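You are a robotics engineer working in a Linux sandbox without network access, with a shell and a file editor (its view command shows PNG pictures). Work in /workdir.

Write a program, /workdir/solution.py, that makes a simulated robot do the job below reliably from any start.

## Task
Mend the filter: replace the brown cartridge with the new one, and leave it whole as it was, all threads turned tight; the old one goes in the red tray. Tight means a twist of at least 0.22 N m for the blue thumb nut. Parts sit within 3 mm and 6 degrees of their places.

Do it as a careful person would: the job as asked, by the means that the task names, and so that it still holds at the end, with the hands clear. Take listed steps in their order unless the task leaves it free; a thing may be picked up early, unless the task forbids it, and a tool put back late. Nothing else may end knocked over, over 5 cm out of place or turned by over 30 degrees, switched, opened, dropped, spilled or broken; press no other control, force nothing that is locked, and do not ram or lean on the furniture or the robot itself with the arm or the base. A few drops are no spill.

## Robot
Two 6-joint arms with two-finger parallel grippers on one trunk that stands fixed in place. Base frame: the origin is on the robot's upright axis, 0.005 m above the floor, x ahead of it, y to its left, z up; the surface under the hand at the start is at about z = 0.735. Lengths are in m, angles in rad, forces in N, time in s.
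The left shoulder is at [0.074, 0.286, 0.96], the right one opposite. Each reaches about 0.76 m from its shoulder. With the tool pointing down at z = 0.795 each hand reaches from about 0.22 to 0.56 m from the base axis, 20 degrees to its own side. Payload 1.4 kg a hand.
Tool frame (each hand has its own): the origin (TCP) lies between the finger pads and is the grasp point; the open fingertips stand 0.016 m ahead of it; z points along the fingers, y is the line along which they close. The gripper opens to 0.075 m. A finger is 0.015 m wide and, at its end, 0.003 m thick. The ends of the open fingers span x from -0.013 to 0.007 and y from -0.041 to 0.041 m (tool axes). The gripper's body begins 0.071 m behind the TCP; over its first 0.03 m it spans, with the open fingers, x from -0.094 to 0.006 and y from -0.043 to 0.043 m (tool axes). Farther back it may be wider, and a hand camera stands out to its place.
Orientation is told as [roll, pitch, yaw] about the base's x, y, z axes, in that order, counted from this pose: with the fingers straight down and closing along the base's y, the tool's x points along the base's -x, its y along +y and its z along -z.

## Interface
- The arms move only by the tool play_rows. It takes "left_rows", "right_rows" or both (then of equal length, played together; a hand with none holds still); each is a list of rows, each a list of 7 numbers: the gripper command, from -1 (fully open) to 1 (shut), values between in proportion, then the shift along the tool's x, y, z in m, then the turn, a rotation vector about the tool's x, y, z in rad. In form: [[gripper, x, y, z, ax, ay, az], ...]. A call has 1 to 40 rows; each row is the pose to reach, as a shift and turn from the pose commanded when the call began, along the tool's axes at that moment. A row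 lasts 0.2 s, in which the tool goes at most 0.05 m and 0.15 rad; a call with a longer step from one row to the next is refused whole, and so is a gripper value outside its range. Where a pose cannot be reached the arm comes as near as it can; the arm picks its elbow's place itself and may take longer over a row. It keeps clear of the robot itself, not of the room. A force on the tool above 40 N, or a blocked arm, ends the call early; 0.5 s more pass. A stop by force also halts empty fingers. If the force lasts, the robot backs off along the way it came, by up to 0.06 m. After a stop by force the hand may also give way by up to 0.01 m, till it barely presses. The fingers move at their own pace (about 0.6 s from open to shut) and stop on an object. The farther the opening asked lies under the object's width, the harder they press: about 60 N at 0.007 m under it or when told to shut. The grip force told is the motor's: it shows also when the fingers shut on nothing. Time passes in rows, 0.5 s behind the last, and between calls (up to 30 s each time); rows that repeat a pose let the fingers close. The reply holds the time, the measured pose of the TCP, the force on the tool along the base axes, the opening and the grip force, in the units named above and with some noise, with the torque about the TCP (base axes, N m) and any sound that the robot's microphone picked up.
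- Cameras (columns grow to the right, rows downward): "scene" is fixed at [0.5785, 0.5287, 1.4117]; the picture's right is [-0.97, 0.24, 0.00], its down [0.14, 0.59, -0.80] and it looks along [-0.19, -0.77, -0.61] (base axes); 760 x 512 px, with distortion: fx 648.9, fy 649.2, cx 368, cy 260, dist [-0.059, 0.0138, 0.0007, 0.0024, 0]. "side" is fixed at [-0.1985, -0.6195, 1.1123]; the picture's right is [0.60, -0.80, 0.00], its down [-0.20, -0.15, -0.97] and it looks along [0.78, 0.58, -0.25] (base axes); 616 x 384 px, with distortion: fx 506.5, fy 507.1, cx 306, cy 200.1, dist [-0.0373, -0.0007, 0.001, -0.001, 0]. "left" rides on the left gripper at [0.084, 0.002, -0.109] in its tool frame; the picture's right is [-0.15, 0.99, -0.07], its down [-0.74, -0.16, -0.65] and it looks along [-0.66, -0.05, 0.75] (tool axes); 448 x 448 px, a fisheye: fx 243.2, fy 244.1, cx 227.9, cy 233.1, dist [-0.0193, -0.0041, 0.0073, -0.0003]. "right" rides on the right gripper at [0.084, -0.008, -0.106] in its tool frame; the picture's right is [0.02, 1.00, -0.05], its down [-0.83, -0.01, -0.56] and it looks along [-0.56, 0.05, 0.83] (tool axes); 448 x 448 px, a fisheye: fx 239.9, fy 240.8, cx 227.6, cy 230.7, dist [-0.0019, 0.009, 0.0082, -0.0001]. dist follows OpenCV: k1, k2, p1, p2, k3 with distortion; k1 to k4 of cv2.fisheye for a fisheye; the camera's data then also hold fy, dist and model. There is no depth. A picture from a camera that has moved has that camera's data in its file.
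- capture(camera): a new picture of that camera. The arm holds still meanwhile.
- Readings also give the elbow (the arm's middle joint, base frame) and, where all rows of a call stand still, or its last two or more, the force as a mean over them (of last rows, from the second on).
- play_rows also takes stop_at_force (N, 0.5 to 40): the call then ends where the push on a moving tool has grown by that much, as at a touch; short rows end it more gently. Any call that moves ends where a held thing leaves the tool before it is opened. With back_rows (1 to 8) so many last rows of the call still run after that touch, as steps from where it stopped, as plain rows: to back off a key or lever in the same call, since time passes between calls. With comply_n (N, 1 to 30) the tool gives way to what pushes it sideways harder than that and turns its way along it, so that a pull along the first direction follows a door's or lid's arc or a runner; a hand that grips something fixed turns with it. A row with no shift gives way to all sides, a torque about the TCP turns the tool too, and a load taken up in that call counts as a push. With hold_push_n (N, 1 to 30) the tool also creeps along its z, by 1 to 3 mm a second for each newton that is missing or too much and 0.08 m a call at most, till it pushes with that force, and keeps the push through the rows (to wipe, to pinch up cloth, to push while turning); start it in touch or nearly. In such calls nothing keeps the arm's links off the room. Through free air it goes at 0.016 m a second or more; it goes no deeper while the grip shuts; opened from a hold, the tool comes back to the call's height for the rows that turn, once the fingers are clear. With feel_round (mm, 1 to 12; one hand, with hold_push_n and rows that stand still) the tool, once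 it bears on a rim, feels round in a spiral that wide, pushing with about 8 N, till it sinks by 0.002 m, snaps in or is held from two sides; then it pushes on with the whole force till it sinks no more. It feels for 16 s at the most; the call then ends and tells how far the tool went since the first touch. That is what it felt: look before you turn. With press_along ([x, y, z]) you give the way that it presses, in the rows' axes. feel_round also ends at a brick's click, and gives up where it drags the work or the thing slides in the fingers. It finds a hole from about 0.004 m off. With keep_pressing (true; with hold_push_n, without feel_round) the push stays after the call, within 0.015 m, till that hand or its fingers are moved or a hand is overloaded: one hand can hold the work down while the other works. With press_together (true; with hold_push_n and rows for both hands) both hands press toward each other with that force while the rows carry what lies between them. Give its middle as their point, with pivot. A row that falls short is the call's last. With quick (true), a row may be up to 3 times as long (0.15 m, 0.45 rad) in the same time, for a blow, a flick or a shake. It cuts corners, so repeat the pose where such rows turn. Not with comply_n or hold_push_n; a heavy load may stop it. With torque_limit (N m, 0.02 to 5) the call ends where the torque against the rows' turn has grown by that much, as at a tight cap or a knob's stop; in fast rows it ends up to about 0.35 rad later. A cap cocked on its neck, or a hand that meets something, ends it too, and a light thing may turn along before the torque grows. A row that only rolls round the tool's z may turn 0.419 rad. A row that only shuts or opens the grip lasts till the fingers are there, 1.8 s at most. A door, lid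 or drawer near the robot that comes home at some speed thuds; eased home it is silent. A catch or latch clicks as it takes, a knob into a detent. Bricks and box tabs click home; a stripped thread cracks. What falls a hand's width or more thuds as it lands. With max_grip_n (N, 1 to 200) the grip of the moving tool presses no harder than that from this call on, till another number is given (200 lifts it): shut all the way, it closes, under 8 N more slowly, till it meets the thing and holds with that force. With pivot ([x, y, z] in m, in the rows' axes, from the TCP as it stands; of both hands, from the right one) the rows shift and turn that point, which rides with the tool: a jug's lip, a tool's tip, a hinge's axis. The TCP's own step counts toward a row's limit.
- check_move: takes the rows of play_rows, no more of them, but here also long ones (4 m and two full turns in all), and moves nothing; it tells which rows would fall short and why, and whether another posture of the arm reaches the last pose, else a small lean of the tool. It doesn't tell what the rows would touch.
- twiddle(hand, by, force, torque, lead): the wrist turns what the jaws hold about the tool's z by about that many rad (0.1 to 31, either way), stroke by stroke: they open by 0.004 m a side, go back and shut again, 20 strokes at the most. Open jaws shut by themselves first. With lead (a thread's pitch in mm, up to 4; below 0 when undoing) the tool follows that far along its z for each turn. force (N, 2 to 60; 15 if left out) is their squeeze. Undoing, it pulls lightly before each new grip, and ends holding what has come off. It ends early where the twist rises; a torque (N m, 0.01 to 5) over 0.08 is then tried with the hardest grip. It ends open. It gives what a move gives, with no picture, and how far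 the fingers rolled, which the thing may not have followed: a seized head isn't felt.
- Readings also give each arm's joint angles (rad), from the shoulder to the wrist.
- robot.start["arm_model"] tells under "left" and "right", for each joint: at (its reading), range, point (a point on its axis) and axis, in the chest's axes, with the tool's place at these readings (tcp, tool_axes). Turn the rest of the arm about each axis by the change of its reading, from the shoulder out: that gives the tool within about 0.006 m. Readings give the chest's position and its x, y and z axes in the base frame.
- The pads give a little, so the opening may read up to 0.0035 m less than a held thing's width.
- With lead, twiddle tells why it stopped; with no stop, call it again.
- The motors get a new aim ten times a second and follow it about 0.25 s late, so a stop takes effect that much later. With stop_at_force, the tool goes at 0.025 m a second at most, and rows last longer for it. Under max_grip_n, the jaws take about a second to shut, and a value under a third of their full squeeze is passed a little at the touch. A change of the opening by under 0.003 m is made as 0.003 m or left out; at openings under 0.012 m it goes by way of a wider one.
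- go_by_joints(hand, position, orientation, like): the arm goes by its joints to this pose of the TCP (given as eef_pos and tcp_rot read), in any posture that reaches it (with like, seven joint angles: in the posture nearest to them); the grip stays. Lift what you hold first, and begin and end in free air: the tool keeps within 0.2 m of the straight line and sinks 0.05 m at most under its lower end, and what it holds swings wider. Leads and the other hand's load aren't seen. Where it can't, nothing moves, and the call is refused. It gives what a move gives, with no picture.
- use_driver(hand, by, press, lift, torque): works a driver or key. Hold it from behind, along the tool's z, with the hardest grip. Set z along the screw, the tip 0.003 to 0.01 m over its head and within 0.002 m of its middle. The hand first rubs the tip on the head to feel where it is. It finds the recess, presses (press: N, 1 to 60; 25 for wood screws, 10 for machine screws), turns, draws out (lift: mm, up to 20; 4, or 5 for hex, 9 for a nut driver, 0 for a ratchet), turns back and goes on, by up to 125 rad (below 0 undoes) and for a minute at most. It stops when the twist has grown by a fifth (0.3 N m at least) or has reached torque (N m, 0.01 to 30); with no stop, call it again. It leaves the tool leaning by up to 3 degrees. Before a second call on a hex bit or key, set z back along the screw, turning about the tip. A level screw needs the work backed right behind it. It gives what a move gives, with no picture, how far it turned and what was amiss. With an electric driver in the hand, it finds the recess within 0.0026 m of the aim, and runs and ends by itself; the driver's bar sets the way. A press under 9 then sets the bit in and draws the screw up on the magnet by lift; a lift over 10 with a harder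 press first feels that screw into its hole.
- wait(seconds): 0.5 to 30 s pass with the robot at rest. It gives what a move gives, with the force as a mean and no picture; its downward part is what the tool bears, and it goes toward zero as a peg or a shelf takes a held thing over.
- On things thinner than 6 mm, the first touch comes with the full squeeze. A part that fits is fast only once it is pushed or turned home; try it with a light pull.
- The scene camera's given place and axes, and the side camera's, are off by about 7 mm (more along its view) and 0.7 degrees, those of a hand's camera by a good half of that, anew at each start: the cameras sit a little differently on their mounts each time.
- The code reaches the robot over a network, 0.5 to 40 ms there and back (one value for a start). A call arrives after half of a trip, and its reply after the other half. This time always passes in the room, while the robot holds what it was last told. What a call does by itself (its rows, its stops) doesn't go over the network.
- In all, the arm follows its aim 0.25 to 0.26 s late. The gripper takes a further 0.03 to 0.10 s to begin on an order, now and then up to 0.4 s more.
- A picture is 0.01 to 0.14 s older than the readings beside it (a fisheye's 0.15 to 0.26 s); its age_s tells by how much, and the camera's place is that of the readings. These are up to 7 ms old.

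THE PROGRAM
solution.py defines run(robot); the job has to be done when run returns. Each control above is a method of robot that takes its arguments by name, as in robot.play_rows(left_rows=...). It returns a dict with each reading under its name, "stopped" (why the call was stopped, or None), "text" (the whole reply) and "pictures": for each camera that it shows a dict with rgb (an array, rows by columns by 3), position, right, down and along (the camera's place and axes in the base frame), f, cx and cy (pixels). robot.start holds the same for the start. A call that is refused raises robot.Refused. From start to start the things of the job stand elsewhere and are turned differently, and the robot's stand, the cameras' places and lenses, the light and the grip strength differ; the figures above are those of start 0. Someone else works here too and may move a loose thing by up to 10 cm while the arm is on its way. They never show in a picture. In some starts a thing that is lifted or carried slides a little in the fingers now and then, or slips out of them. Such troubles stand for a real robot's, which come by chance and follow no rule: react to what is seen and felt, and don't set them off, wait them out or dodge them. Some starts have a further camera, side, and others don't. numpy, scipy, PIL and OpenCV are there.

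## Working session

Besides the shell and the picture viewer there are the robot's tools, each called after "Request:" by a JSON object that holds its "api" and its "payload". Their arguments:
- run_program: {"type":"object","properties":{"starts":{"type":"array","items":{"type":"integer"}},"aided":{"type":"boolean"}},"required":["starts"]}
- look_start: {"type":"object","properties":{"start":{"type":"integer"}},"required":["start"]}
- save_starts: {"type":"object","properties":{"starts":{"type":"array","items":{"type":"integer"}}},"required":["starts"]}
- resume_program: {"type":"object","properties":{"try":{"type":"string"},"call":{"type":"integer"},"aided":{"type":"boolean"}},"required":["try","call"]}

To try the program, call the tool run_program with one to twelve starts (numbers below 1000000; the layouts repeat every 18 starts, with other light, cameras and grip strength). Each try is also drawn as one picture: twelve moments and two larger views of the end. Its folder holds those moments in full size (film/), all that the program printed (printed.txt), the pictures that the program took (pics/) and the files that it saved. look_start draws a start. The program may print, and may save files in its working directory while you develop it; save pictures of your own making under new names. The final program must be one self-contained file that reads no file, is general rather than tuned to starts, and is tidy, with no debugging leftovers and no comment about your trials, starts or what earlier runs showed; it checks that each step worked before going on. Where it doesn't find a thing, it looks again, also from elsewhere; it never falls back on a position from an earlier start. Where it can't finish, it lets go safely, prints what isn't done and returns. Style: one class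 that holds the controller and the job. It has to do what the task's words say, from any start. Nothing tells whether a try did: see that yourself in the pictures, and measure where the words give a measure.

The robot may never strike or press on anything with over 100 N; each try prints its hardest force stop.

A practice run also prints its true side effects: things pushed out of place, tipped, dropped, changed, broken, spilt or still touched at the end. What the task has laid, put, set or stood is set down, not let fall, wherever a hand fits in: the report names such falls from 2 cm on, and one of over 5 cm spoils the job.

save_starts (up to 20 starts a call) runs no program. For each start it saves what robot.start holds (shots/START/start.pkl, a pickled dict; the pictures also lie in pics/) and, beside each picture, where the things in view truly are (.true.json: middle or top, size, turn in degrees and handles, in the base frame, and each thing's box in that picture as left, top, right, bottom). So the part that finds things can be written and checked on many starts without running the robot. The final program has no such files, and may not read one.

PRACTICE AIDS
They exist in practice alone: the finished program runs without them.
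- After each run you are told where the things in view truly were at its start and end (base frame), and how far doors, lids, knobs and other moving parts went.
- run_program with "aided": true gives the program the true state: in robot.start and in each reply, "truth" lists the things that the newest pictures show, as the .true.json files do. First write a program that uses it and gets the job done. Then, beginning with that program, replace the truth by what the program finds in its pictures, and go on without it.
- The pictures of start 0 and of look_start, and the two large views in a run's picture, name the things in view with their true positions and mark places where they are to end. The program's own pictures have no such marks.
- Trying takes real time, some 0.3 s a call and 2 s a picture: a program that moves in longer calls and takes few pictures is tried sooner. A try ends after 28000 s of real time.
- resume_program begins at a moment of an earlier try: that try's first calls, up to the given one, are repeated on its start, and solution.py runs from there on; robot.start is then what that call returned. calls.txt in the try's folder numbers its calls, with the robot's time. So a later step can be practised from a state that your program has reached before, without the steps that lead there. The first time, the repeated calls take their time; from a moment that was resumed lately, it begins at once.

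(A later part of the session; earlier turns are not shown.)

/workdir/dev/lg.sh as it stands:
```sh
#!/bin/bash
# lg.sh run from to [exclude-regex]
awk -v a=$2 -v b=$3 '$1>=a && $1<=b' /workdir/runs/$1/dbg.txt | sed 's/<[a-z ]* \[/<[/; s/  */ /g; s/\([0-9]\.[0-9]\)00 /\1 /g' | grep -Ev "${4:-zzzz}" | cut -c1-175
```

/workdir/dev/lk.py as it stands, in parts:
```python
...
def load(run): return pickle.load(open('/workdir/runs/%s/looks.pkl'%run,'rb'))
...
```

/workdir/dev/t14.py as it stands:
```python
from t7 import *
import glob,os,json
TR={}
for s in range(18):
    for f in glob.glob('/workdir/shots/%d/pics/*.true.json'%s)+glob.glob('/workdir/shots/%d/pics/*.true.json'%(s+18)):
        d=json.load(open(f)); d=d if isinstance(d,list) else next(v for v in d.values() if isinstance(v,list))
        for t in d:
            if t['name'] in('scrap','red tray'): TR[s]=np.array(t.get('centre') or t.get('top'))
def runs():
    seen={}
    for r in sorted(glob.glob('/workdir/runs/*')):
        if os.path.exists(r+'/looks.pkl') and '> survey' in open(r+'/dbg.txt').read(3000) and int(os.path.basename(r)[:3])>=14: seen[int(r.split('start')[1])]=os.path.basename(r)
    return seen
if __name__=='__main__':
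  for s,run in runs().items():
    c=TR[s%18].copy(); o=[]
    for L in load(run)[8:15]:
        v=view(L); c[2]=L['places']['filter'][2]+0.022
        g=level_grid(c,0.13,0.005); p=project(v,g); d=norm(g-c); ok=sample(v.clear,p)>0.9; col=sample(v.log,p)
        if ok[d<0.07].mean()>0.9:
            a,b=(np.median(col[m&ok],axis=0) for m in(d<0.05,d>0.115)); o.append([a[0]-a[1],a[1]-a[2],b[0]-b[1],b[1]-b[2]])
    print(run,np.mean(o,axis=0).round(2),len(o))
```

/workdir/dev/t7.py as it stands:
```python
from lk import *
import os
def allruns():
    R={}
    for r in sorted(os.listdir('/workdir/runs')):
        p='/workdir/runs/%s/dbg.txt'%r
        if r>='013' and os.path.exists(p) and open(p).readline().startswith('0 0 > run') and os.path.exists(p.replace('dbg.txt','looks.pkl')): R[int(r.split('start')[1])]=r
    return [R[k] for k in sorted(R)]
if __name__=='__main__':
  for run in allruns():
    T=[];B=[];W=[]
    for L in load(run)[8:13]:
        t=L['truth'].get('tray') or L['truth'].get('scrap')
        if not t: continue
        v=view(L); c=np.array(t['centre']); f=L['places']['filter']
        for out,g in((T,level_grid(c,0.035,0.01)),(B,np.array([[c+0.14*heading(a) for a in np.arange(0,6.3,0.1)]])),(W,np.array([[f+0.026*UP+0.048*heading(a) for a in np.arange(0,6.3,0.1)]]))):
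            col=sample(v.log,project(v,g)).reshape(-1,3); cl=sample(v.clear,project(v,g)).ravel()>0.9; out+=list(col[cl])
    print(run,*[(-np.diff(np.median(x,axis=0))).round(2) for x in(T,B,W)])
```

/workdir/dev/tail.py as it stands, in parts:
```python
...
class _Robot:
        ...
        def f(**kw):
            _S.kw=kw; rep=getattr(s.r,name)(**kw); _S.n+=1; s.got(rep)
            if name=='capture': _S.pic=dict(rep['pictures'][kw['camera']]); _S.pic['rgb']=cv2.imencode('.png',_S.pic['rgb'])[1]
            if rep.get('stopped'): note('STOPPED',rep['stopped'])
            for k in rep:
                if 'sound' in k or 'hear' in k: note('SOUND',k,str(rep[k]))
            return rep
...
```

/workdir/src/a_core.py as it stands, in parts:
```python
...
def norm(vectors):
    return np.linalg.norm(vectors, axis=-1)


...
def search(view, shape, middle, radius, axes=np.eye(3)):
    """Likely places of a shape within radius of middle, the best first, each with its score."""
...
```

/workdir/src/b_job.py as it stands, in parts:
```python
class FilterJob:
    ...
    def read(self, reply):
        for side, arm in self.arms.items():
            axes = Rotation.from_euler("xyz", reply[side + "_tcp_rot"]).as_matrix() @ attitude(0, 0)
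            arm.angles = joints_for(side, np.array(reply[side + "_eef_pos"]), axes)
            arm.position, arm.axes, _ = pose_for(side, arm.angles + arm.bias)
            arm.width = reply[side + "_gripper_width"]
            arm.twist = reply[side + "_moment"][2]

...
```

View /workdir/pics/o.png

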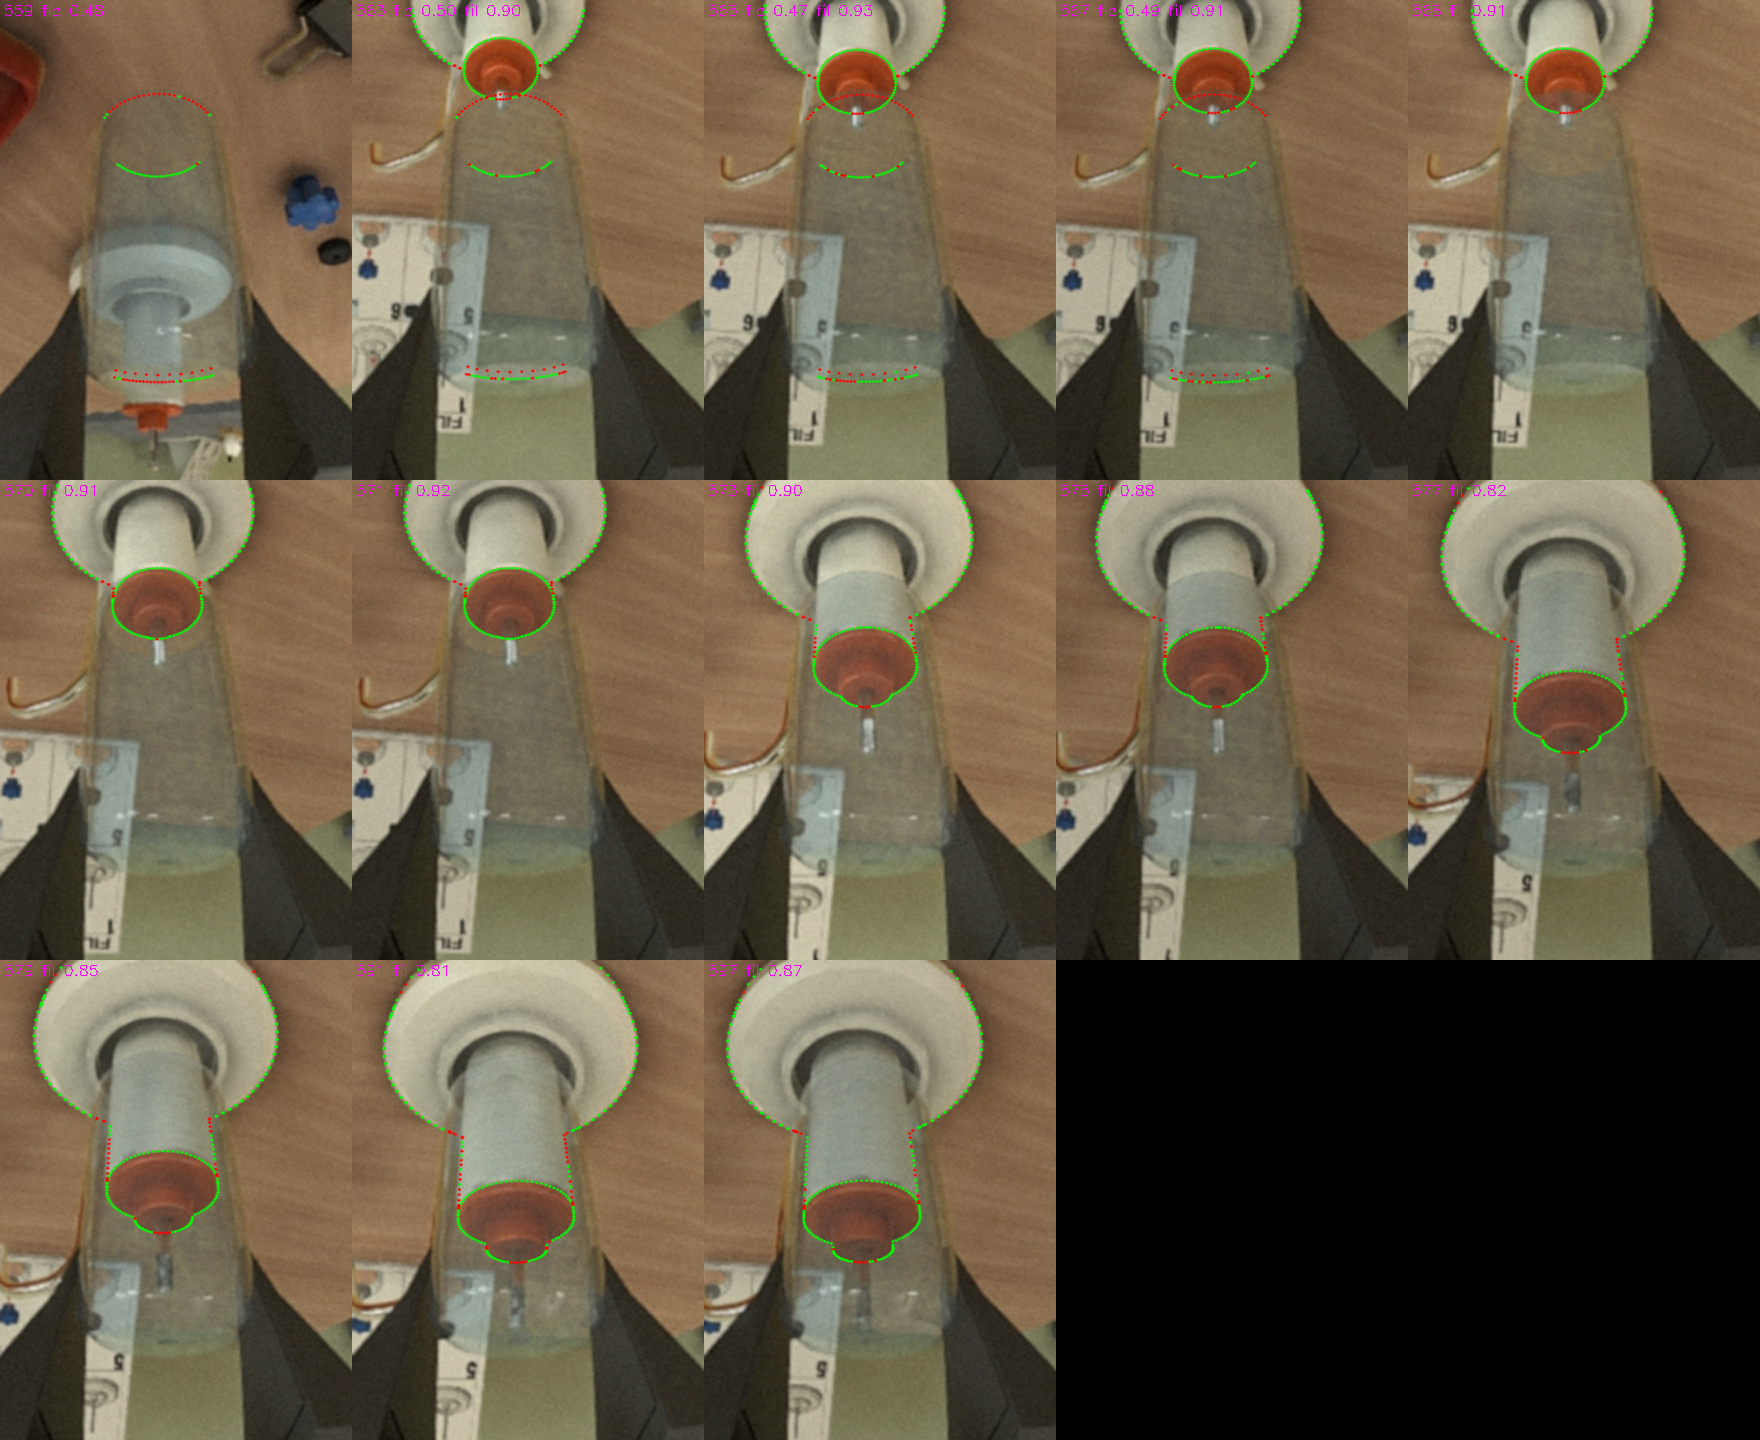

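```bash
cd /workdir && f(){ dev/lg.sh $1 $2 $3 'at_rod|\.play|spot |> lower|set_jaws|best_grip' | grep -A2 -E '< lower' | grep -E 'over_rod' | sed 's/over_rod [0-9.]* //' | cut -d' ' -f1,3- | paste - - - ; }; f 025_start108 559 940; echo; f 025_start111 420 720; dev/lg.sh 025_start111 410 470 'at_rod|\.play|spot |> lower|set_jaws|best_grip' | cut -c1-100; grep bias runs/025_start111/dbg.txt; python3 dev/lk.py 025_start111 5 2.2 150,130,310,310 420:470 >/dev/null
```

```text
591 err [1.4 -0.6 21.3] foot [2.3 -1.4 47.4] 	597 err [2.7 1.5 21.2] foot [4.3 1.8 47.3] 	602 err [2.5 1.4 21.2] foot [4.0 1.7 47.3] 
634 err [1.0 0.2 21.0] foot [1.6 0.6 47.0] 	639 err [1.8 0.7 21.0] foot [3.3 1.2 47.1] 	644 err [1.7 1.2 21.2] foot [3.4 1.3 47.3] 
674 err [2.0 -0.4 20.7] foot [1.7 -1.0 46.8] 	679 err [2.1 -0.3 20.8] foot [2.7 -0.2 46.9] 	685 err [2.2 0.5 20.9] foot [2.6 0.7 47.0] 
715 err [0.2 -0.4 20.7] foot [2.3 -0.7 46.8] 	721 err [0.9 -0.1 20.8] foot [3.3 -0.2 46.8] 	727 err [-0.0 0.3 20.9] foot [2.6 -0.1 47.0] 
756 err [1.4 -0.6 21.0] foot [2.6 0.5 47.1] 	761 err [1.8 -0.1 21.0] foot [3.6 1.3 47.1] 	767 err [2.2 0.3 21.0] foot [4.5 1.4 47.1] 
798 err [1.3 0.5 20.9] foot [2.1 -0.9 47.0] 	803 err [1.6 0.3 20.6] foot [3.2 -1.2 46.7] 	809 err [2.3 0.7 20.8] foot [3.7 -0.3 46.9] 
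921 err [0.7 2.2 20.8] foot [0.9 2.3 46.8] 	927 err [1.6 5.0 18.0] foot [2.6 6.5 44.1] 	937 err [1.2 5.4 -0.8] foot [1.3 7.3 25.3] 

442 err [-0.1 0.7 43.3] foot [0.5 0.3 154.2] 	448 err [0.9 0.7 43.2] foot [1.9 0.2 154.1] 	454 err [0.0 0.8 43.2] foot [0.7 0.4 154.1] 
475 err [0.2 0.2 43.2] foot [0.8 -0.0 154.2] 	479 err [0.3 0.7 46.0] foot [1.2 0.1 156.9] 	486 err [0.3 0.9 43.1] foot [1.1 0.4 154.0] 
509 err [1.2 -0.7 44.7] foot [0.6 -1.1 155.6] 	514 err [-0.7 -0.3 45.8] foot [-1.3 -0.7 156.7] 	518 err [-0.5 0.3 50.1] foot [-1.0 -0.2 161.0] 
542 err [0.3 -1.1 43.0] foot [2.3 -1.5 154.0] 	547 err [1.3 -0.6 43.1] foot [3.9 -1.1 154.0] 	552 err [0.7 0.2 43.2] foot [2.8 -0.3 154.1] 
572 err [-0.1 -0.0 43.1] foot [0.7 1.1 154.0] 	576 err [2.0 0.0 47.3] foot [3.2 1.2 158.2] 	581 err [0.6 -0.5 43.0] foot [1.4 0.7 153.9] 
608 err [1.2 -0.2 43.1] foot [2.2 -2.0 154.0] 	613 err [0.3 0.0 43.2] foot [1.3 -1.8 154.1] 	618 err [0.7 0.3 43.1] foot [1.3 -1.8 154.0] 
675 err [0.4 -1.2 56.4] foot [1.1 -1.7 167.5] 	683 err [2.2 -0.2 44.3] foot [3.1 -0.6 155.3] 	697 err [0.5 0.0 24.1] foot [1.5 -0.4 135.2] 
411 481 sight plate p=[373.6 466.3 723.3] q=0.984 s=0.929 tilt[0.4 0.2] 
413 482 sight plate p=[375.2 466.9 723.3] q=1.0 s=0.917 tilt[0.3 0.2] 
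415 484 sight plate p=[377.7 468.5 723.3] q=1.0 s=0.901 tilt[0.3 0.2] 
417 487 < close_on True
417 487 > lift
420 490 watch plate [12.7 -0.0 22.7] lean 12.302 
420 490 > mount
420 490 > thread_on 0.029 0.111
424 497 watch plate [12.7 -0.0 22.7] lean 12.302 
424 497 over_rod 0.171 err [-1.7 -1.7 9.8] foot [-0.7 -2.1 180.9] 
426 499 watch plate [12.7 -0.0 22.7] lean 12.302 
426 499 over_rod 0.171 err [1.1 -1.7 2.0] foot [2.5 -2.4 173.0] 
427 499 watch plate [12.7 -0.0 22.7] lean 12.302 
427 499 over_rod 0.164 err [1.2 -1.8 9.0] foot [2.5 -2.4 173.0] 
429 500 watch plate [12.7 -0.0 22.7] lean 12.302 
429 500 over_rod 0.164 err [-0.6 -1.1 -9.6] foot [-0.1 -1.8 154.5] 
431 502 watch plate [12.7 -0.0 22.7] lean 12.302 
431 502 over_rod 0.164 err [-0.7 1.0 -3.3] foot [0.2 0.5 160.7] 
441 510 < lower True
442 510 watch plate [12.7 -0.0 22.7] lean 12.302 
442 510 over_rod 0.111 err [-0.1 0.7 43.3] foot [0.5 0.3 154.2] 
442 510 > rub [539.7 315.4 858.6] M 0.003
447 519 < lower True
448 519 watch plate [12.7 -0.0 22.7] lean 12.302 
448 519 over_rod 0.111 err [0.9 0.7 43.2] foot [1.9 0.2 154.1] 
448 519 > rub [539.3 314.6 858.6] M 0.004
453 528 < lower True
454 528 watch plate [12.7 -0.0 22.7] lean 12.302 
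454 528 over_rod 0.111 err [0.0 0.8 43.2] foot [0.7 0.4 154.1] 
454 528 > lift
460 535 watch plate [12.7 -0.0 22.7] lean 12.302 
460 535 over_rod 0.171 err [-3.5 0.6 2.3] foot [-3.1 0.1 173.5] 
462 537 watch plate [12.7 -0.0 22.7] lean 12.302 
462 537 over_rod 0.171 err [0.1 -0.8 1.6] foot [0.9 -1.3 172.6] 
463 537 watch plate [12.7 -0.0 22.7] lean 12.302 
463 537 over_rod 0.164 err [0.1 -0.8 8.6] foot [0.9 -1.3 172.6] 
465 538 watch plate [12.7 -0.0 22.7] lean 12.302 
465 538 over_rod 0.164 err [0.9 -0.7 -2.4] foot [1.7 -1.2 161.6] 
467 540 watch plate [12.7 -0.0 22.7] lean 12.302 
467 540 over_rod 0.164 err [-0.9 0.0 -1.6] foot [-0.2 -0.6 162.4] 
18 29   bias [-0.1 0.5 0.8 -1.7 1.2 -1.9] cam [78.8 4.3 -102.5]
```

View /workdir/pics/o.png

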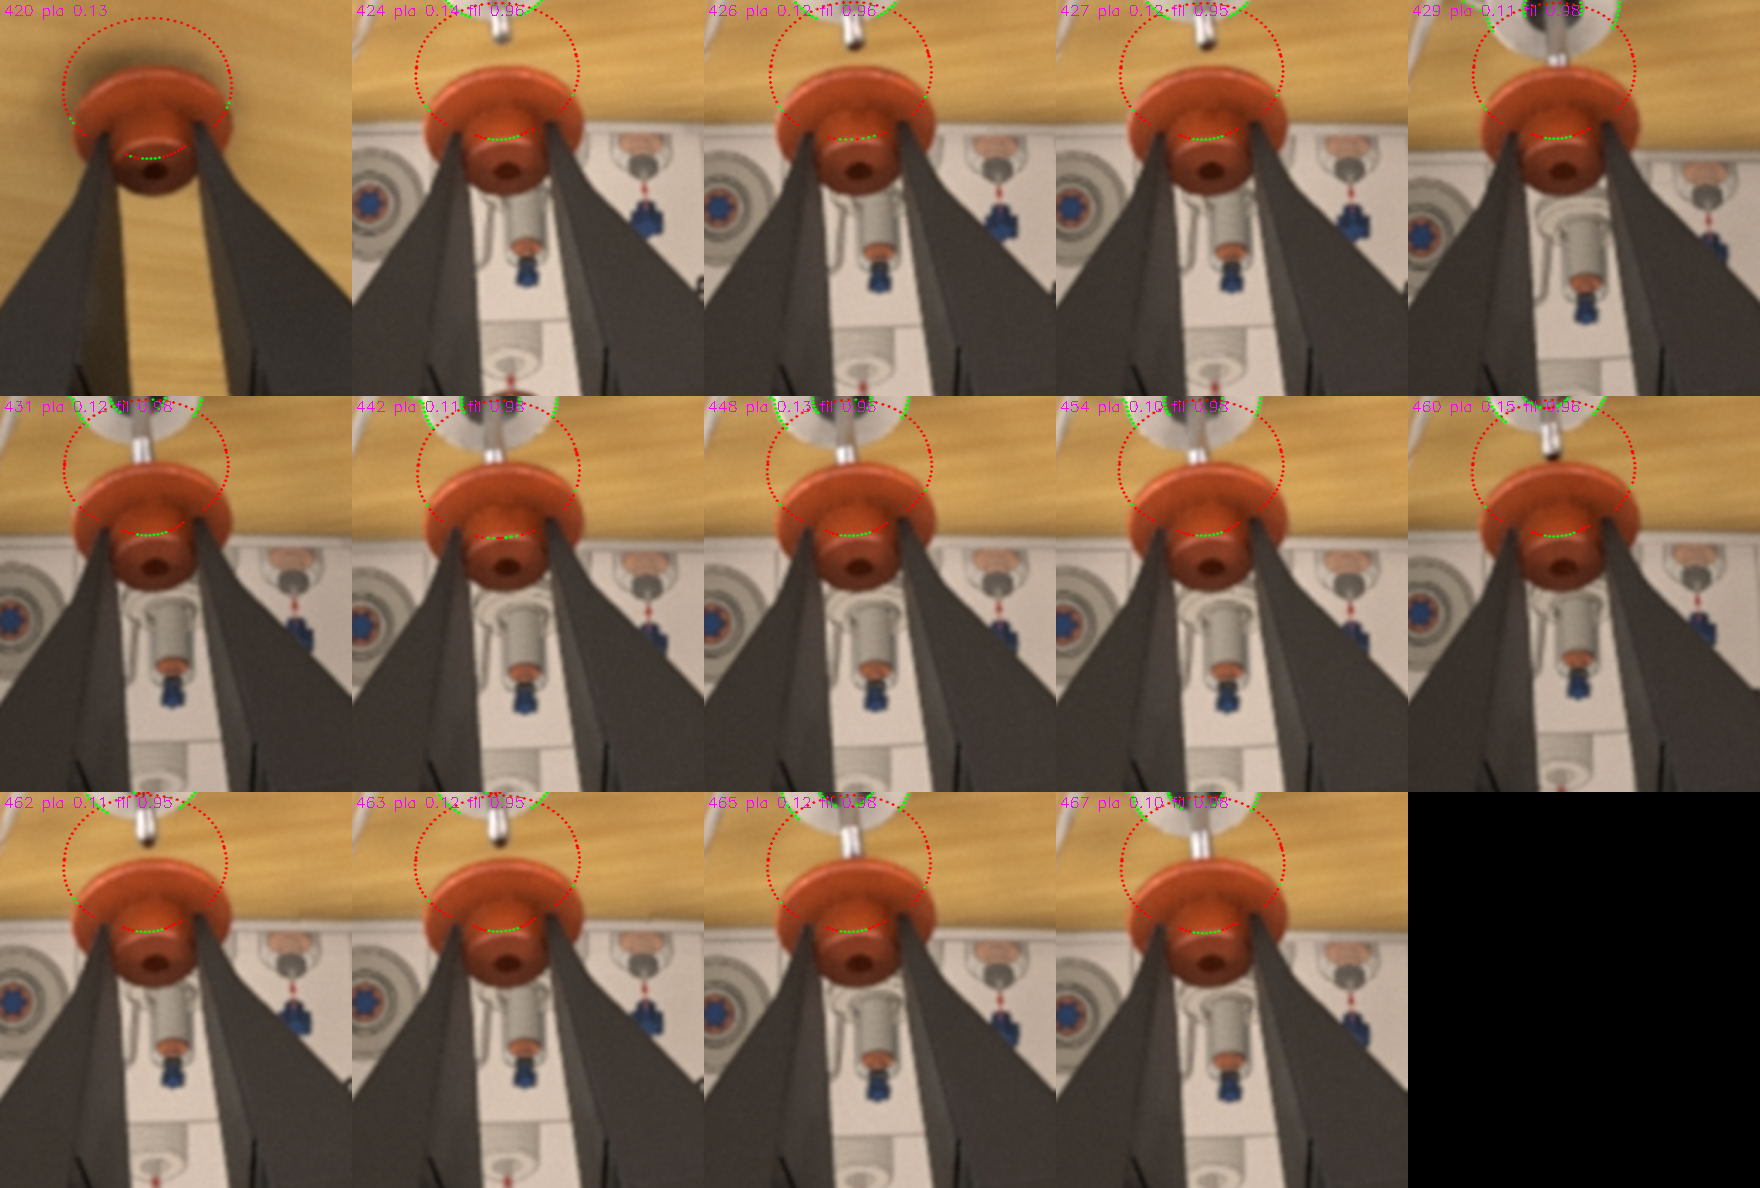

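```bash
cd /workdir && dev/lg.sh 025_start111 398 420 'at_rod|spot |set_jaws' | cut -c1-130; python3 dev/lk.py 025_start111 4 1.8 100,60,350,310 403:420 >/dev/null
```

```text
398 464 .play 1 [527.9 315.8 826.4] miss [-0.2 -0.1 0.4] [-0.0 -0.0 0.0] w 40.5 F [0.0, 0.1, 2.1] Mz -0.030
399 465 .play 2 [527.7 315.8 826.2] w 60.5 F [-0.7, 0.6, 0.9] Mz -0.020
400 468 .play 12 [528.1 315.2 917.4] w 60.5 F [-0.1, 0.5, 0.2] Mz 0.000
401 468 sight new cartridge p=[530.8 313.4 749.7] q=0.786 r=0.001 tilt[0.3 0.1] 
401 468 > shift plate . [531.1 313.6 834.1]
401 468 > take plate [531.1 313.6 834.1]
401 468 > best_grip plate [373.8 467.2 722.8] [531.1 313.6 834.1] 0.000
401 468 < best_grip (0.055 0.490 0.175)
402 469 .play 4 [527.8 315.4 938.7] w 38.6 F [-2.2, -0.3, -1.3] Mz 0.000
403 474 .play 21 [372.8 467.2 934.1] w 38.6 F [2.1, 0.5, -0.1] Mz 0.000
404 477 .play 11 [370.5 465.5 794.2] w 38.6 F [0.0, 0.0, 0.4] Mz 0.000
404 477 > close_on plate 0.490 0.175 (0.022 0.008 0.000)
405 477 sight plate p=[373.4 466.9 721.4] q=1.0 s=0.981 tilt[0.5 0.1] 
406 478 .play 5 [365.7 463.5 761.9] w 38.6 F [-0.4, -0.1, 0.1] Mz 0.020
407 478 sight plate p=[372.9 466.6 723.2] q=1.0 s=0.988 tilt[0.5 0.1] 
408 480 .play 4 [367.7 464.7 752.1] w 38.6 F [-0.7, 0.3, 1.3] Mz 0.010
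409 480 sight plate p=[373.0 466.6 723.4] q=1.0 s=0.964 tilt[0.3 0.2] 
410 481 .play 4 [367.5 463.3 748.0] w 38.6 F [-1.8, 0.4, 3.0] Mz 0.030
411 481 sight plate p=[373.6 466.3 723.3] q=0.984 s=0.929 tilt[0.4 0.2] 
412 482 .play 4 [369.5 464.3 747.7] w 38.6 F [-0.9, -0.2, 4.4] Mz -0.070
413 482 sight plate p=[375.2 466.9 723.3] q=1.0 s=0.917 tilt[0.3 0.2] 
414 484 .play 4 [371.9 466.0 747.9] w 38.6 F [-2.2, -1.4, 5.0] Mz -0.020
415 484 sight plate p=[377.7 468.5 723.3] q=1.0 s=0.901 tilt[0.3 0.2] 
416 485 .play 4 [379.2 469.1 748.0] w 38.6 F [-1.7, -1.3, 2.8] Mz 0.000
417 487 .play 2 [384.3 472.4 748.1] w 21.0 F [-2.0, -1.9, 5.0] Mz -0.010
417 487 < close_on True
417 487 > lift
418 489 .play 7 [389.0 474.5 750.1] w 21.0 F [0.0, 0.5, -0.3] Mz -0.010
419 490 .play 6 [388.4 473.8 764.7] w 21.0 F [-0.6, -0.8, -1.9] Mz -0.020
420 490 watch plate [12.7 -0.0 22.7] lean 12.302 
420 490 > mount
420 490 > thread_on 0.029 0.111
```

View /workdir/pics/o.png

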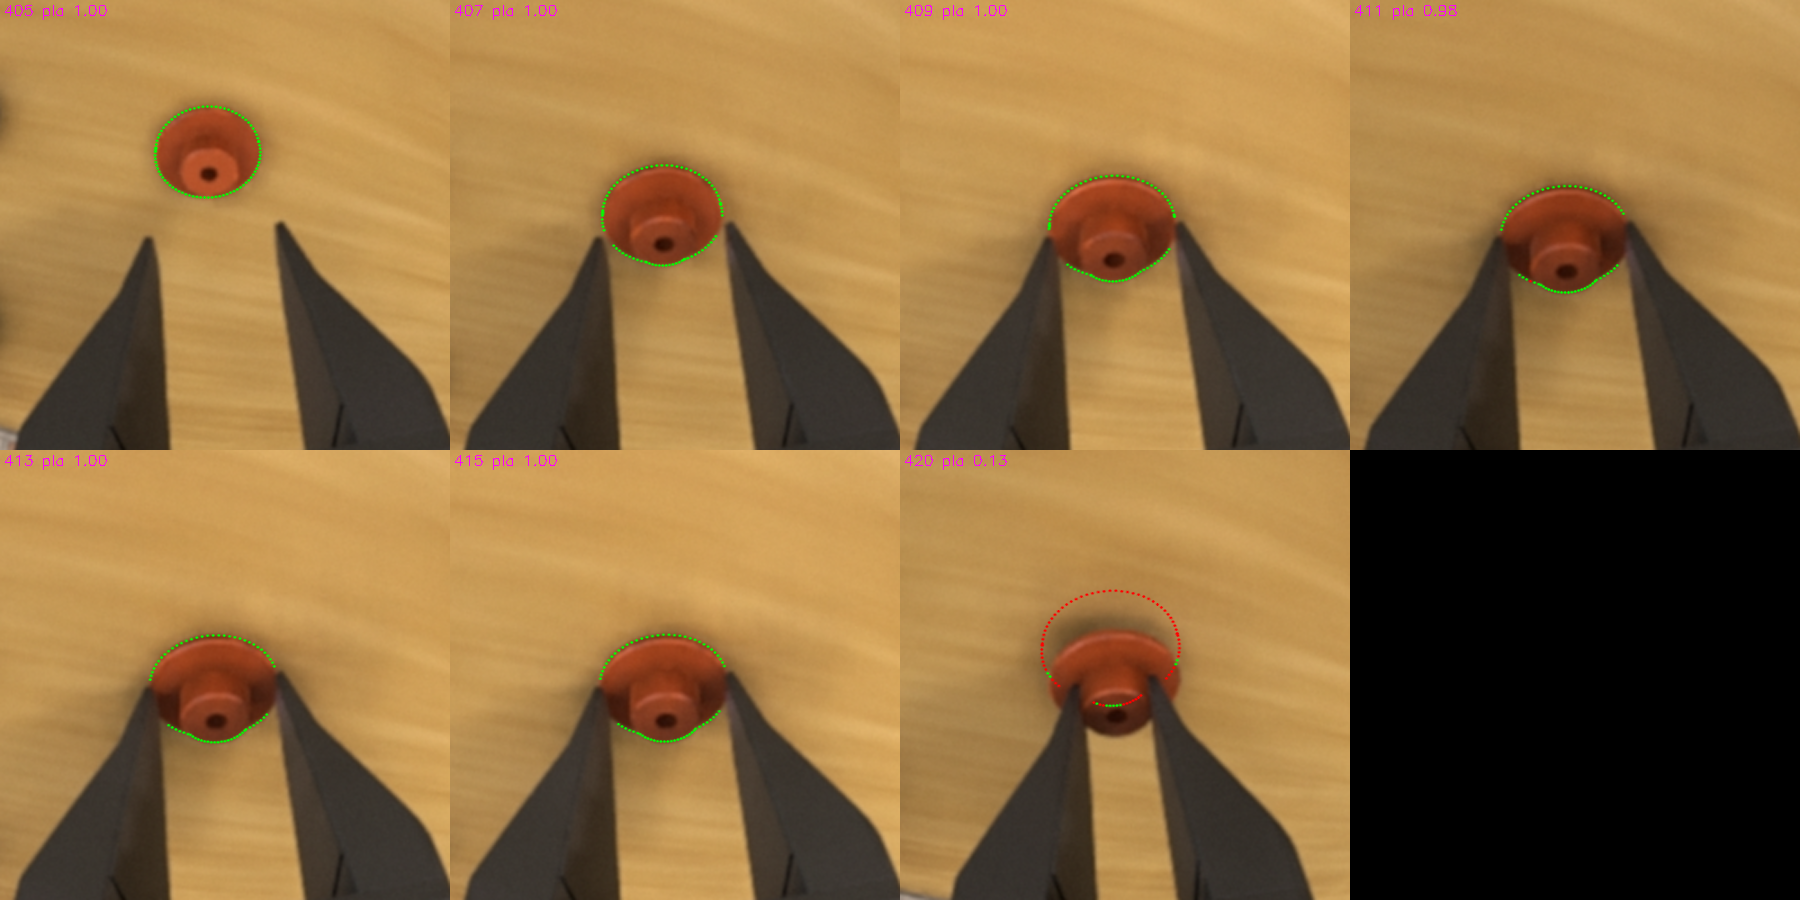

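```bash
cd /workdir && cat > dev/t15.py <<'E'
from t14 import *
import re,collections
R=collections.defaultdict(list)
for s,run in runs().items():
    if int(run[:3])<int(sys.argv[1]): continue
    P={p[0]:p for p in pickle.load(open('/workdir/runs/%s/plays.pkl'%run,'rb'))}
    ns=[int(l.split()[0]) for l in open('/workdir/runs/%s/dbg.txt'%run) if 'close_on True' in l]; Ls=load(run)
    for n in ns:
        L=next((L for L in Ls if L['n']>n),None); B=[L for L in Ls if L['n']<n][-1]
        if not L or not L['held'] or L['held']['name']=='nut' and 'nut' in B['stack']: continue
        h=L['held']; p,ax=h['first']; tip=min((np.array([[0.006,0,0.016],[-0.006,0,0.016]])-p)@ax[:,2])
        q=max([f['quality'] for k,f in L['fits'] if k==h['name']] or [-1])
        R[h['name'],h['name'] in B['stack']].append((tip*1000,P[n][6][2],q,1000*norm(h['position']-p),s,n))
for k,v in sorted(R.items()):
    v=np.array(sorted(v)); print(k)
    if k[0] in('plate','washer'): print(' tip/F',*['%.1f/%.0f'%tuple(x[:2]) for x in v])
    print(' q',*['%.2f(%d:%d)'%(x[2],x[4],x[5]) for x in v[v[:,2].argsort()] if 0<=x[2]<0.7], 'med %.2f'%np.median(v[:,2]))
E
cd dev; python3 t15.py 17; cd ..; f(){ dev/lg.sh $1 $2 $3 'at_rod|\.play|spot |> lower|set_jaws|best_grip' | grep -A2 -E '< lower' | grep -E 'over_rod' | sed 's/over_rod [0-9.]* //' | cut -d' ' -f1,3- | paste - - - ; }; f 025_start104 662 771;  dev/lg.sh 025_start104 655 670 'at_rod|spot |set_jaws' | cut -c1-110;  dev/lg.sh 025_start106 582 640 'at_rod|spot |set_jaws|play 1 |> ' | cut -c1-120
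```

```text
('flask', False)
 q 0.48(108:556) 0.59(108:888) 0.66(35:521) med 0.88
('flask', True)
 q 0.46(12:248) 0.55(109:212) 0.62(19:228) 0.65(32:332) 0.65(106:218) med 0.79
('new cartridge', False)
 q 0.63(104:434) med 0.86
('nut', False)
 q med 0.91
('old cartridge', False)
 q med 0.94
('old cartridge', True)
 q 0.68(32:431) med 0.95
('plate', False)
 tip/F 6.0/3 6.8/7 6.8/8 6.9/1 7.0/3 7.0/3 7.0/3 7.1/2 7.1/2 7.1/6 7.1/1 7.2/4 7.2/3 7.3/10 7.3/6 7.3/3 7.3/3 7.4/3 7.5/2 7.6/11 7.7/2 7.7/1 7.7/7 7.9/-0 7.9/5 8.0/5 8.1/7 8.1/6 8.3/12 8.3/7 8.4/9 8.6/4 8.6/7 8.7/7 8.7/10 8.9/5
 q 0.13(111:417) med 1.00
('plate', True)
 tip/F 5.8/0 6.0/3 6.2/1 6.5/2 6.6/3 6.6/1 6.7/3 6.7/2 6.7/2 6.8/3 6.9/0 7.0/2 7.0/2 7.0/3 7.1/1 7.2/4 7.2/0 7.2/2 7.3/2 7.3/3 7.3/3 7.3/3 7.4/1 7.4/2 7.5/4 7.5/4 7.5/7 7.5/4 7.5/9 7.5/5 7.7/0 7.7/8 7.7/3 7.9/5 8.0/5
 q med 0.97
('washer', False)
 tip/F -2.6/-1 2.0/7 2.0/3 2.4/5 2.4/3 2.4/5 2.5/4 2.5/2 2.6/7 2.7/2 2.7/6 2.7/4 2.7/7 2.7/8 2.9/4 2.9/4 3.0/3 3.0/8 3.0/7 3.1/6 3.1/8 3.1/3 3.2/7 3.2/4 3.3/8 3.4/6 3.4/7 3.5/4 3.6/9 3.6/10 3.7/8 3.7/14 3.7/10 3.8/6 4.0/6 4.3/6
 q 0.33(18:910) med 1.00
('washer', True)
 tip/F 1.9/0 2.2/5 2.2/3 2.4/2 2.6/4 2.6/4 2.7/2 2.8/3 2.8/1 2.8/1 2.9/4 2.9/2 3.0/1 3.0/0 3.1/3 3.1/2 3.1/3 3.1/4 3.2/2 3.2/3 3.2/3 3.2/3 3.2/3 3.2/2 3.2/2 3.3/2 3.3/5 3.3/2 3.5/3 3.5/0 3.5/6 3.6/5 3.9/6 4.2/4
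 q med 1.00
677 err [-0.5 0.4 34.7] foot [-0.5 0.6 168.7] 	682 err [-0.9 2.7 34.4] foot [-0.1 3.4 168.5] 	685 err [-1.4 0.1 37.9] foot [-1.3 0.5 172.0] 
703 err [0.6 -0.3 28.8] foot [0.5 -0.1 162.8] 	708 err [2.1 1.5 25.9] foot [2.4 2.2 160.0] 	712 err [-0.3 -0.6 28.3] foot [0.1 -0.1 162.4] 
734 err [0.7 0.4 15.7] foot [0.1 -0.1 149.8] 	744 err [0.8 0.5 8.2] foot [-0.1 0.1 142.3] 	749 err [0.9 0.9 5.2] foot [-0.1 0.6 139.2] 
655 709 sight washer p=[474.5 -267.5 721.4] q=1.0 s=1.0 tilt[0.2 0.1] 
656 711 .play 4 [470.4 -268.0 741.8] w 45.2 F [-0.8, -0.7, 5.9] Mz -0.010
657 711 sight washer p=[474.4 -267.4 721.3] q=1.0 s=1.0 tilt[0.2 0.1] 
658 712 .play 4 [470.5 -268.0 741.7] w 45.2 F [-1.0, 0.1, 8.7] Mz -0.030
659 714 .play 2 [471.3 -268.3 741.8] w 26.2 F [-0.7, -2.0, 8.9] Mz 0.040
659 714 < close_on True
659 714 > lift
660 716 .play 7 [471.9 -269.0 742.3] w 26.2 F [-1.4, -0.8, 3.1] Mz -0.020
661 718 .play 7 [473.8 -267.2 752.0] w 26.2 F [1.4, 0.5, -1.6] Mz -0.010
662 718 watch washer [0.5 0.4 20.8] lean 10.526 
662 718 > mount
662 718 > thread_on 0.520 0.134
663 721 .play 13 [471.9 -267.3 918.1] w 26.2 F [-2.4, -1.1, -1.2] Mz -0.010
664 723 .play 9 [471.8 -63.8 946.9] w 26.2 F [-3.1, -1.6, -1.0] Mz -0.020
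665 725 .play 4 [474.3 -63.2 924.2] w 26.2 F [-1.2, -0.5, 0.4] Mz -0.010
666 725 watch washer [0.4 0.5 21.0] lean 10.997 
666 725 over_rod 0.171 err [1.7 -2.5 11.5] foot [2.0 -1.8 182.4] 
667 726 .play 4 [472.0 -62.1 900.0] w 26.2 F [3.1, 0.6, 1.3] Mz 0.000
668 726 watch washer [0.4 0.4 21.0] lean 10.830 
668 726 over_rod 0.171 err [-0.0 -1.6 -13.7] foot [-0.2 -1.4 157.3] 
669 728 .play 4 [472.7 -60.9 911.8] w 26.2 F [1.0, 0.6, -0.4] Mz -0.010
670 728 watch washer [0.3 0.4 21.0] lean 10.983 
670 728 over_rod 0.171 err [0.7 -0.8 -1.7] foot [0.8 -0.3 169.3] 
582 619 .play 7 [359.4 57.1 761.0] w 29.2 F [-0.8, 0.2, -0.4] Mz 0.020
583 621 .play 7 [358.3 58.1 776.8] w 29.2 F [-0.2, 0.6, -1.9] Mz 0.020
584 621 watch nut [1.4 -0.1 24.1] lean 5.130 
584 621 < stroke_range (0.0 -2.118 1.547)
585 624 .play 13 [358.4 59.4 953.8] w 29.2 F [-0.4, 0.5, -0.5] Mz 0.000
586 630 .play 27 [438.3 188.2 965.3] w 29.2 F [-0.3, 0.0, -1.0] Mz 0.020
587 631 .play 4 [439.9 188.4 944.3] w 29.2 F [2.7, -1.2, 1.4] Mz -0.040
588 631 watch nut [1.2 0.1 31.0] lean 0.612 
588 631 over_rod 0.171 err [2.8 -4.0 4.6] foot [3.2 -0.9 175.7] 
589 633 .play 4 [438.6 192.8 937.9] w 29.2 F [2.2, -1.2, 0.4] Mz 0.080
590 633 watch nut [1.4 0.0 30.8] lean 1.132 
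590 633 over_rod 0.171 err [1.6 1.3 -2.2] foot [1.8 2.0 168.8] 
591 633 watch nut [1.4 0.1 30.9] lean 1.141 
591 633 over_rod 0.164 err [1.6 1.3 4.8] foot [1.8 2.2 168.8] 
592 635 .play 4 [436.7 191.7 933.6] w 29.2 F [3.0, 0.2, 0.7] Mz -0.030
593 635 watch nut [1.5 0.1 30.8] lean 1.176 
593 635 over_rod 0.164 err [0.4 2.2 0.8] foot [0.6 2.7 164.8] 
594 636 .play 4 [435.3 190.9 931.1] w 29.2 F [2.5, 0.2, 0.4] Mz 0.020
595 636 watch nut [1.5 0.0 30.8] lean 1.309 
595 636 over_rod 0.164 err [-1.0 2.1 -1.6] foot [-0.6 2.3 162.4] 
596 638 .play 4 [434.5 187.3 932.6] w 29.2 F [-1.3, 0.4, -2.1] Mz 0.010
606 645 < lower True
607 645 watch nut [1.4 0.1 31.0] lean 1.520 
607 645 over_rod 0.150 err [-0.1 -2.2 0.8] foot [0.6 -1.9 150.8] 
608 650 .play 20 [436.1 185.6 917.6] w 29.2 F [2.2, -1.1, 1.2] Mz 0.000
608 650 < twist False
609 651 .play 3 [435.8 186.1 926.1] miss [-0.2 0.5 -0.6] [-0.0 0.0 -0.0] w 29.2 F [0.2, 0.9, -1.3] Mz 0.020
609 651 < nut_is_free True
610 652 .play 5 [435.7 185.3 965.1] w 29.2 F [0.5, 0.9, -0.6] Mz 0.020
611 661 .play 40 [436.2 189.4 964.9] w 29.2 F [1.1, -0.6, 0.0] Mz 0.000
612 662 .play 3 [435.7 190.4 963.6] w 29.2 F [1.6, 0.4, -0.7] Mz -0.040
613 664 .play 4 [434.9 190.5 949.1] w 29.2 F [0.9, -0.5, -0.3] Mz -0.010
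614 664 watch nut [1.1 0.0 31.0] lean 0.588 
614 664 over_rod 0.171 err [-2.0 -0.5 9.6] foot [-1.8 0.7 180.6] 
615 665 .play 4 [436.5 190.7 942.9] w 29.2 F [0.6, -0.8, 0.1] Mz 0.000
616 665 watch nut [1.5 -0.0 30.6] lean 0.952 
616 665 over_rod 0.171 err [-0.6 -0.8 3.9] foot [-0.2 -0.4 174.9] 
617 665 watch nut [1.5 -0.0 30.7] lean 1.054 
617 665 over_rod 0.164 err [-0.6 -0.7 10.8] foot [-0.2 -0.3 174.8] 
618 667 .play 4 [436.9 191.8 931.0] w 29.2 F [0.1, 0.2, 0.6] Mz 0.010
619 667 watch nut [1.6 0.1 30.6] lean 1.327 
619 667 over_rod 0.164 err [0.1 0.5 -1.1] foot [0.5 0.6 162.9] 
627 673 < lower True
628 673 watch nut [3.0 -0.0 30.0] lean 4.528 
628 673 over_rod 0.150 err [1.1 1.4 2.6] foot [1.6 0.1 152.7] 
629 680 .play 29 [437.1 189.9 920.2] w 29.2 F [0.8, 0.4, 4.3] Mz -0.050
632 682 < lower True
633 682 watch nut [1.7 0.1 30.6] lean 1.412 
633 682 over_rod 0.150 err [0.9 -0.9 2.5] foot [1.7 0.7 152.5] 
634 689 .play 29 [435.6 190.4 916.3] w 29.2 F [0.1, 0.2, 1.6] Mz 0.010
637 691 < lower True
638 691 watch nut [0.9 -0.0 31.4] lean 1.444 
638 691 over_rod 0.150 err [-0.3 1.0 -3.1] foot [-0.0 1.1 146.9] 
639 696 .play 20 [435.9 186.7 916.2] w 29.2 F [1.3, -1.4, 4.4] Mz 0.010
639 696 < twist False
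640 697 .play 3 [435.6 186.9 923.3] miss [-0.2 0.2 -2.1] [0.0 0.3 -0.0] w 29.2 F [-0.6, -0.1, -1.0] Mz 0.010
640 697 < nut_is_free True
```

```bash
cd /workdir && python3 - <<'E'
import glob,re,os
for r in sorted(glob.glob('runs/01[67]_*')+glob.glob('runs/02[125]_*')):
    s=open(r+'/dbg.txt').read().split('\n'); on=False; o=[]
    for i,l in enumerate(s):
        if '> screw_on' in l: on=True
        if on and 'over_rod 0.150' in l: last=re.sub(r'.*err','',l).split('<')[0]; 
        if on and 'watch nut' in l: w=re.search(r'\[.*?\] lean \S+',l)[0]
        if on and '> nut_is_free' in l:
            p=[x for x in s[i-4:i] if '.play' in x][-1]
            print(r[5:],l.split()[0],w,last,re.search(r'F .*',p)[0],'FREE' if any('True' in x for x in s[i+1:i+3] if 'nut_is' in x) else '')
E
python3 dev/lk.py 025_start106 5 2.2 150,130,310,310 584 607 628r 638 638r >/dev/null
```

```text
016_start10 537 [-3.5 -0.5 23.2] lean 3.409  [0.3 0.9 1.5] foot [-0.5 1.4 151.6]  F [2.4, -0.7, 0.4] Mz 0.040 
016_start2 608 [-0.2 -0.3 23.6] lean 5.757  [-0.3 -0.2 -0.8] foot [-0.3 -0.4 149.2]  F [1.2, -0.2, 2.7] Mz 0.010 
016_start3 598 [3.5 -0.0 21.0] lean 11.445  [0.1 -0.9 -0.2] foot [-0.2 -0.8 149.8]  F [-3.3, 0.3, -1.2] Mz 0.050 
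016_start4 556 [4.1 -0.1 20.3] lean 9.654  [-0.2 0.4 -0.6] foot [-0.3 0.1 149.4]  F [-0.2, 0.6, -1.1] Mz 0.050 
016_start7 623 [-0.4 -0.5 24.6] lean 6.427  [-0.7 2.4 -2.4] foot [-1.8 3.2 147.8]  F [0.0, -1.8, 1.8] Mz -0.020 
016_start8 555 [-2.0 -0.4 24.3] lean 3.951  [0.1 0.8 1.2] foot [-0.3 1.7 151.3]  F [0.5, -0.5, 2.0] Mz -0.020 
016_start9 654 [-2.1 -0.4 23.5] lean 5.117  [0.1 2.0 -2.9] foot [-0.3 3.3 147.0]  F [2.2, -2.5, 2.0] Mz 0.020 
017_start11 605 [2.6 -0.5 20.7] lean 14.539  [-0.3 0.2 -0.1] foot [-0.2 -0.4 149.9]  F [-3.7, -1.0, -1.9] Mz 0.060 
017_start12 604 [-2.6 -0.2 23.3] lean 4.802  [-0.3 0.4 0.8] foot [-0.2 -0.1 150.9]  F [4.0, -1.6, 1.6] Mz 0.060 
017_start13 579 [-2.8 -0.4 23.8] lean 4.954  [-0.0 1.0 1.0] foot [0.2 1.9 151.0]  F [2.5, -1.1, 3.0] Mz 0.020 FREE
017_start13 606 [-2.1 -0.4 23.0] lean 5.118  [0.5 0.5 1.6] foot [0.5 1.5 151.6]  F [6.1, -1.6, 1.2] Mz 0.100 
017_start15 639 [-1.3 -0.3 24.8] lean 4.393  [0.5 1.2 1.1] foot [0.4 1.4 151.1]  F [0.9, -0.6, 2.2] Mz 0.010 
017_start16 544 [1.0 -0.6 22.3] lean 6.665  [0.6 0.8 -1.3] foot [0.5 0.1 148.7]  F [2.5, -2.2, 4.5] Mz 0.040 
017_start19 575 [0.1 -0.2 22.5] lean 5.571  [0.4 0.6 -1.9] foot [-0.4 0.5 148.1]  F [1.7, -0.6, 1.5] Mz 0.020 
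017_start20 688 [-0.9 -0.7 23.0] lean 5.015  [0.4 -0.2 -1.7] foot [-1.0 1.0 148.2]  F [2.7, -0.1, 1.9] Mz 0.030 
017_start21 600 [-1.6 -0.4 24.1] lean 8.940  [0.1 0.8 1.7] foot [0.1 1.5 151.8]  F [-1.4, 0.1, -0.2] Mz 0.020 FREE
017_start21 622 [-1.0 -0.4 25.0] lean 9.996  [-0.6 2.4 -2.9] foot [-0.5 3.7 147.4]  F [-2.3, -1.3, -1.3] Mz 0.040 
017_start22 551 [-2.6 -0.7 22.6] lean 4.831  [0.5 0.3 1.7] foot [0.3 0.8 151.8]  F [2.0, -1.6, 1.4] Mz 0.030 
017_start23 694 [2.0 0.1 22.3] lean 15.853  [0.4 2.0 -1.8] foot [1.1 3.1 148.5]  F [-4.2, -1.5, 0.4] Mz 0.030 
021_start26 666 [-3.4 0.1 25.4] lean 3.734  [-0.2 0.7 0.1] foot [-0.7 2.5 150.3]  F [2.4, -1.5, 2.6] Mz 0.020 
021_start31 945 [-2.1 -0.2 21.8] lean 5.462  [-0.2 0.2 -1.1] foot [0.0 0.4 148.9]  F [1.9, 0.4, 1.5] Mz 0.030 
022_start18 1021 [3.2 0.3 20.7] lean 14.271  [-0.6 -0.2 -0.2] foot [-0.6 -0.1 149.8]  F [2.5, 0.1, 5.1] Mz 0.070 
022_start28 691 [1.9 -0.3 20.9] lean 4.714  [0.1 -1.1 -0.5] foot [0.3 -1.5 149.5]  F [2.1, -1.3, 2.2] Mz 0.060 
022_start33 777 [-0.5 -0.4 24.2] lean 5.107  [0.7 1.1 1.1] foot [0.4 1.2 151.1]  F [2.0, -2.3, 0.9] Mz 0.020 
022_start34 906 [-2.4 -0.0 23.7] lean 4.054  [0.0 0.8 1.9] foot [0.0 1.5 151.9]  F [2.3, -0.8, 1.1] Mz 0.040 
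022_start35 1045 [0.5 -0.7 19.8] lean 5.511  [1.0 -0.9 0.1] foot [1.0 -2.0 150.1]  F [3.3, 0.7, 1.5] Mz 0.030 
022_start36 863 [8.0 0.5 20.7] lean 15.966  [-1.1 1.1 -1.5] foot [-0.9 1.0 148.5]  F [-0.8, -1.1, 1.6] Mz 0.040 
025_start100 588 [-3.6 0.1 25.0] lean 4.425  [-0.9 1.1 -2.3] foot [-0.2 1.6 147.7]  F [0.0, -0.7, 2.8] Mz 0.050 
025_start101 647 [-0.2 -0.1 23.4] lean 12.613  [1.2 1.9 -2.0] foot [1.3 2.0 148.2]  F [-4.7, -1.7, -2.5] Mz 0.030 
025_start103 683 [0.3 -0.4 20.5] lean 5.868  [-0.3 -0.9 0.4] foot [-0.2 -0.9 150.4]  F [-0.1, 0.2, 1.8] Mz 0.050 
025_start104 793 [-0.2 0.6 22.7] lean 9.782  [0.1 0.0 1.7] foot [-0.3 0.3 151.7]  F [-3.5, -1.8, -2.8] Mz 0.100 
025_start105 696 [-2.5 -0.5 23.6] lean 4.341  [-0.3 2.0 -2.7] foot [-1.0 2.4 147.3]  F [1.3, -1.9, 2.6] Mz 0.000 
025_start106 608 [1.4 0.1 31.0] lean 1.520  [-0.1 -2.2 0.8] foot [0.6 -1.9 150.8]  F [2.2, -1.1, 1.2] Mz 0.000 FREE
025_start106 639 [0.9 -0.0 31.4] lean 1.444  [-0.3 1.0 -3.1] foot [-0.0 1.1 146.9]  F [1.3, -1.4, 4.4] Mz 0.010 FREE
025_start106 664 [1.4 0.0 30.9] lean 1.340  [-0.0 -0.2 -0.3] foot [0.3 -0.0 149.7]  F [3.6, -1.6, 2.4] Mz 0.000 FREE
025_start106 688 [3.0 -0.0 29.9] lean 4.646  [-0.2 0.7 -1.8] foot [-0.4 -0.9 148.3]  F [2.6, -2.3, 2.4] Mz 0.080 FREE
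025_start106 749 [0.1 -0.1 22.4] lean 5.594  [0.2 0.5 1.5] foot [0.5 0.4 151.5]  F [2.3, -2.3, 0.9] Mz 0.010 
025_start107 667 [1.0 0.0 22.4] lean 5.586  [-0.8 -0.3 -2.0] foot [-1.7 -0.0 148.0]  F [1.1, -0.8, 1.6] Mz 0.030 
025_start108 1086 [11.6 0.2 19.4] lean 16.203  [-0.6 0.1 -1.3] foot [-1.4 0.2 148.7]  F [-2.7, -2.7, -0.6] Mz 0.010 
025_start109 576 [-3.2 -0.2 23.5] lean 1.855  [0.3 0.4 1.5] foot [1.0 1.8 151.7]  F [0.0, -0.6, 0.8] Mz 0.080 
025_start110 693 [3.4 -0.1 21.2] lean 7.470  [0.1 0.1 -1.4] foot [0.6 -0.9 148.6]  F [0.5, 0.3, 0.7] Mz 0.090 
025_start111 940 [4.1 -0.3 24.7] lean 10.781  [-0.2 1.4 0.9] foot [-0.3 1.6 151.0]  F [-2.7, -1.7, -2.4] Mz 0.010 
```

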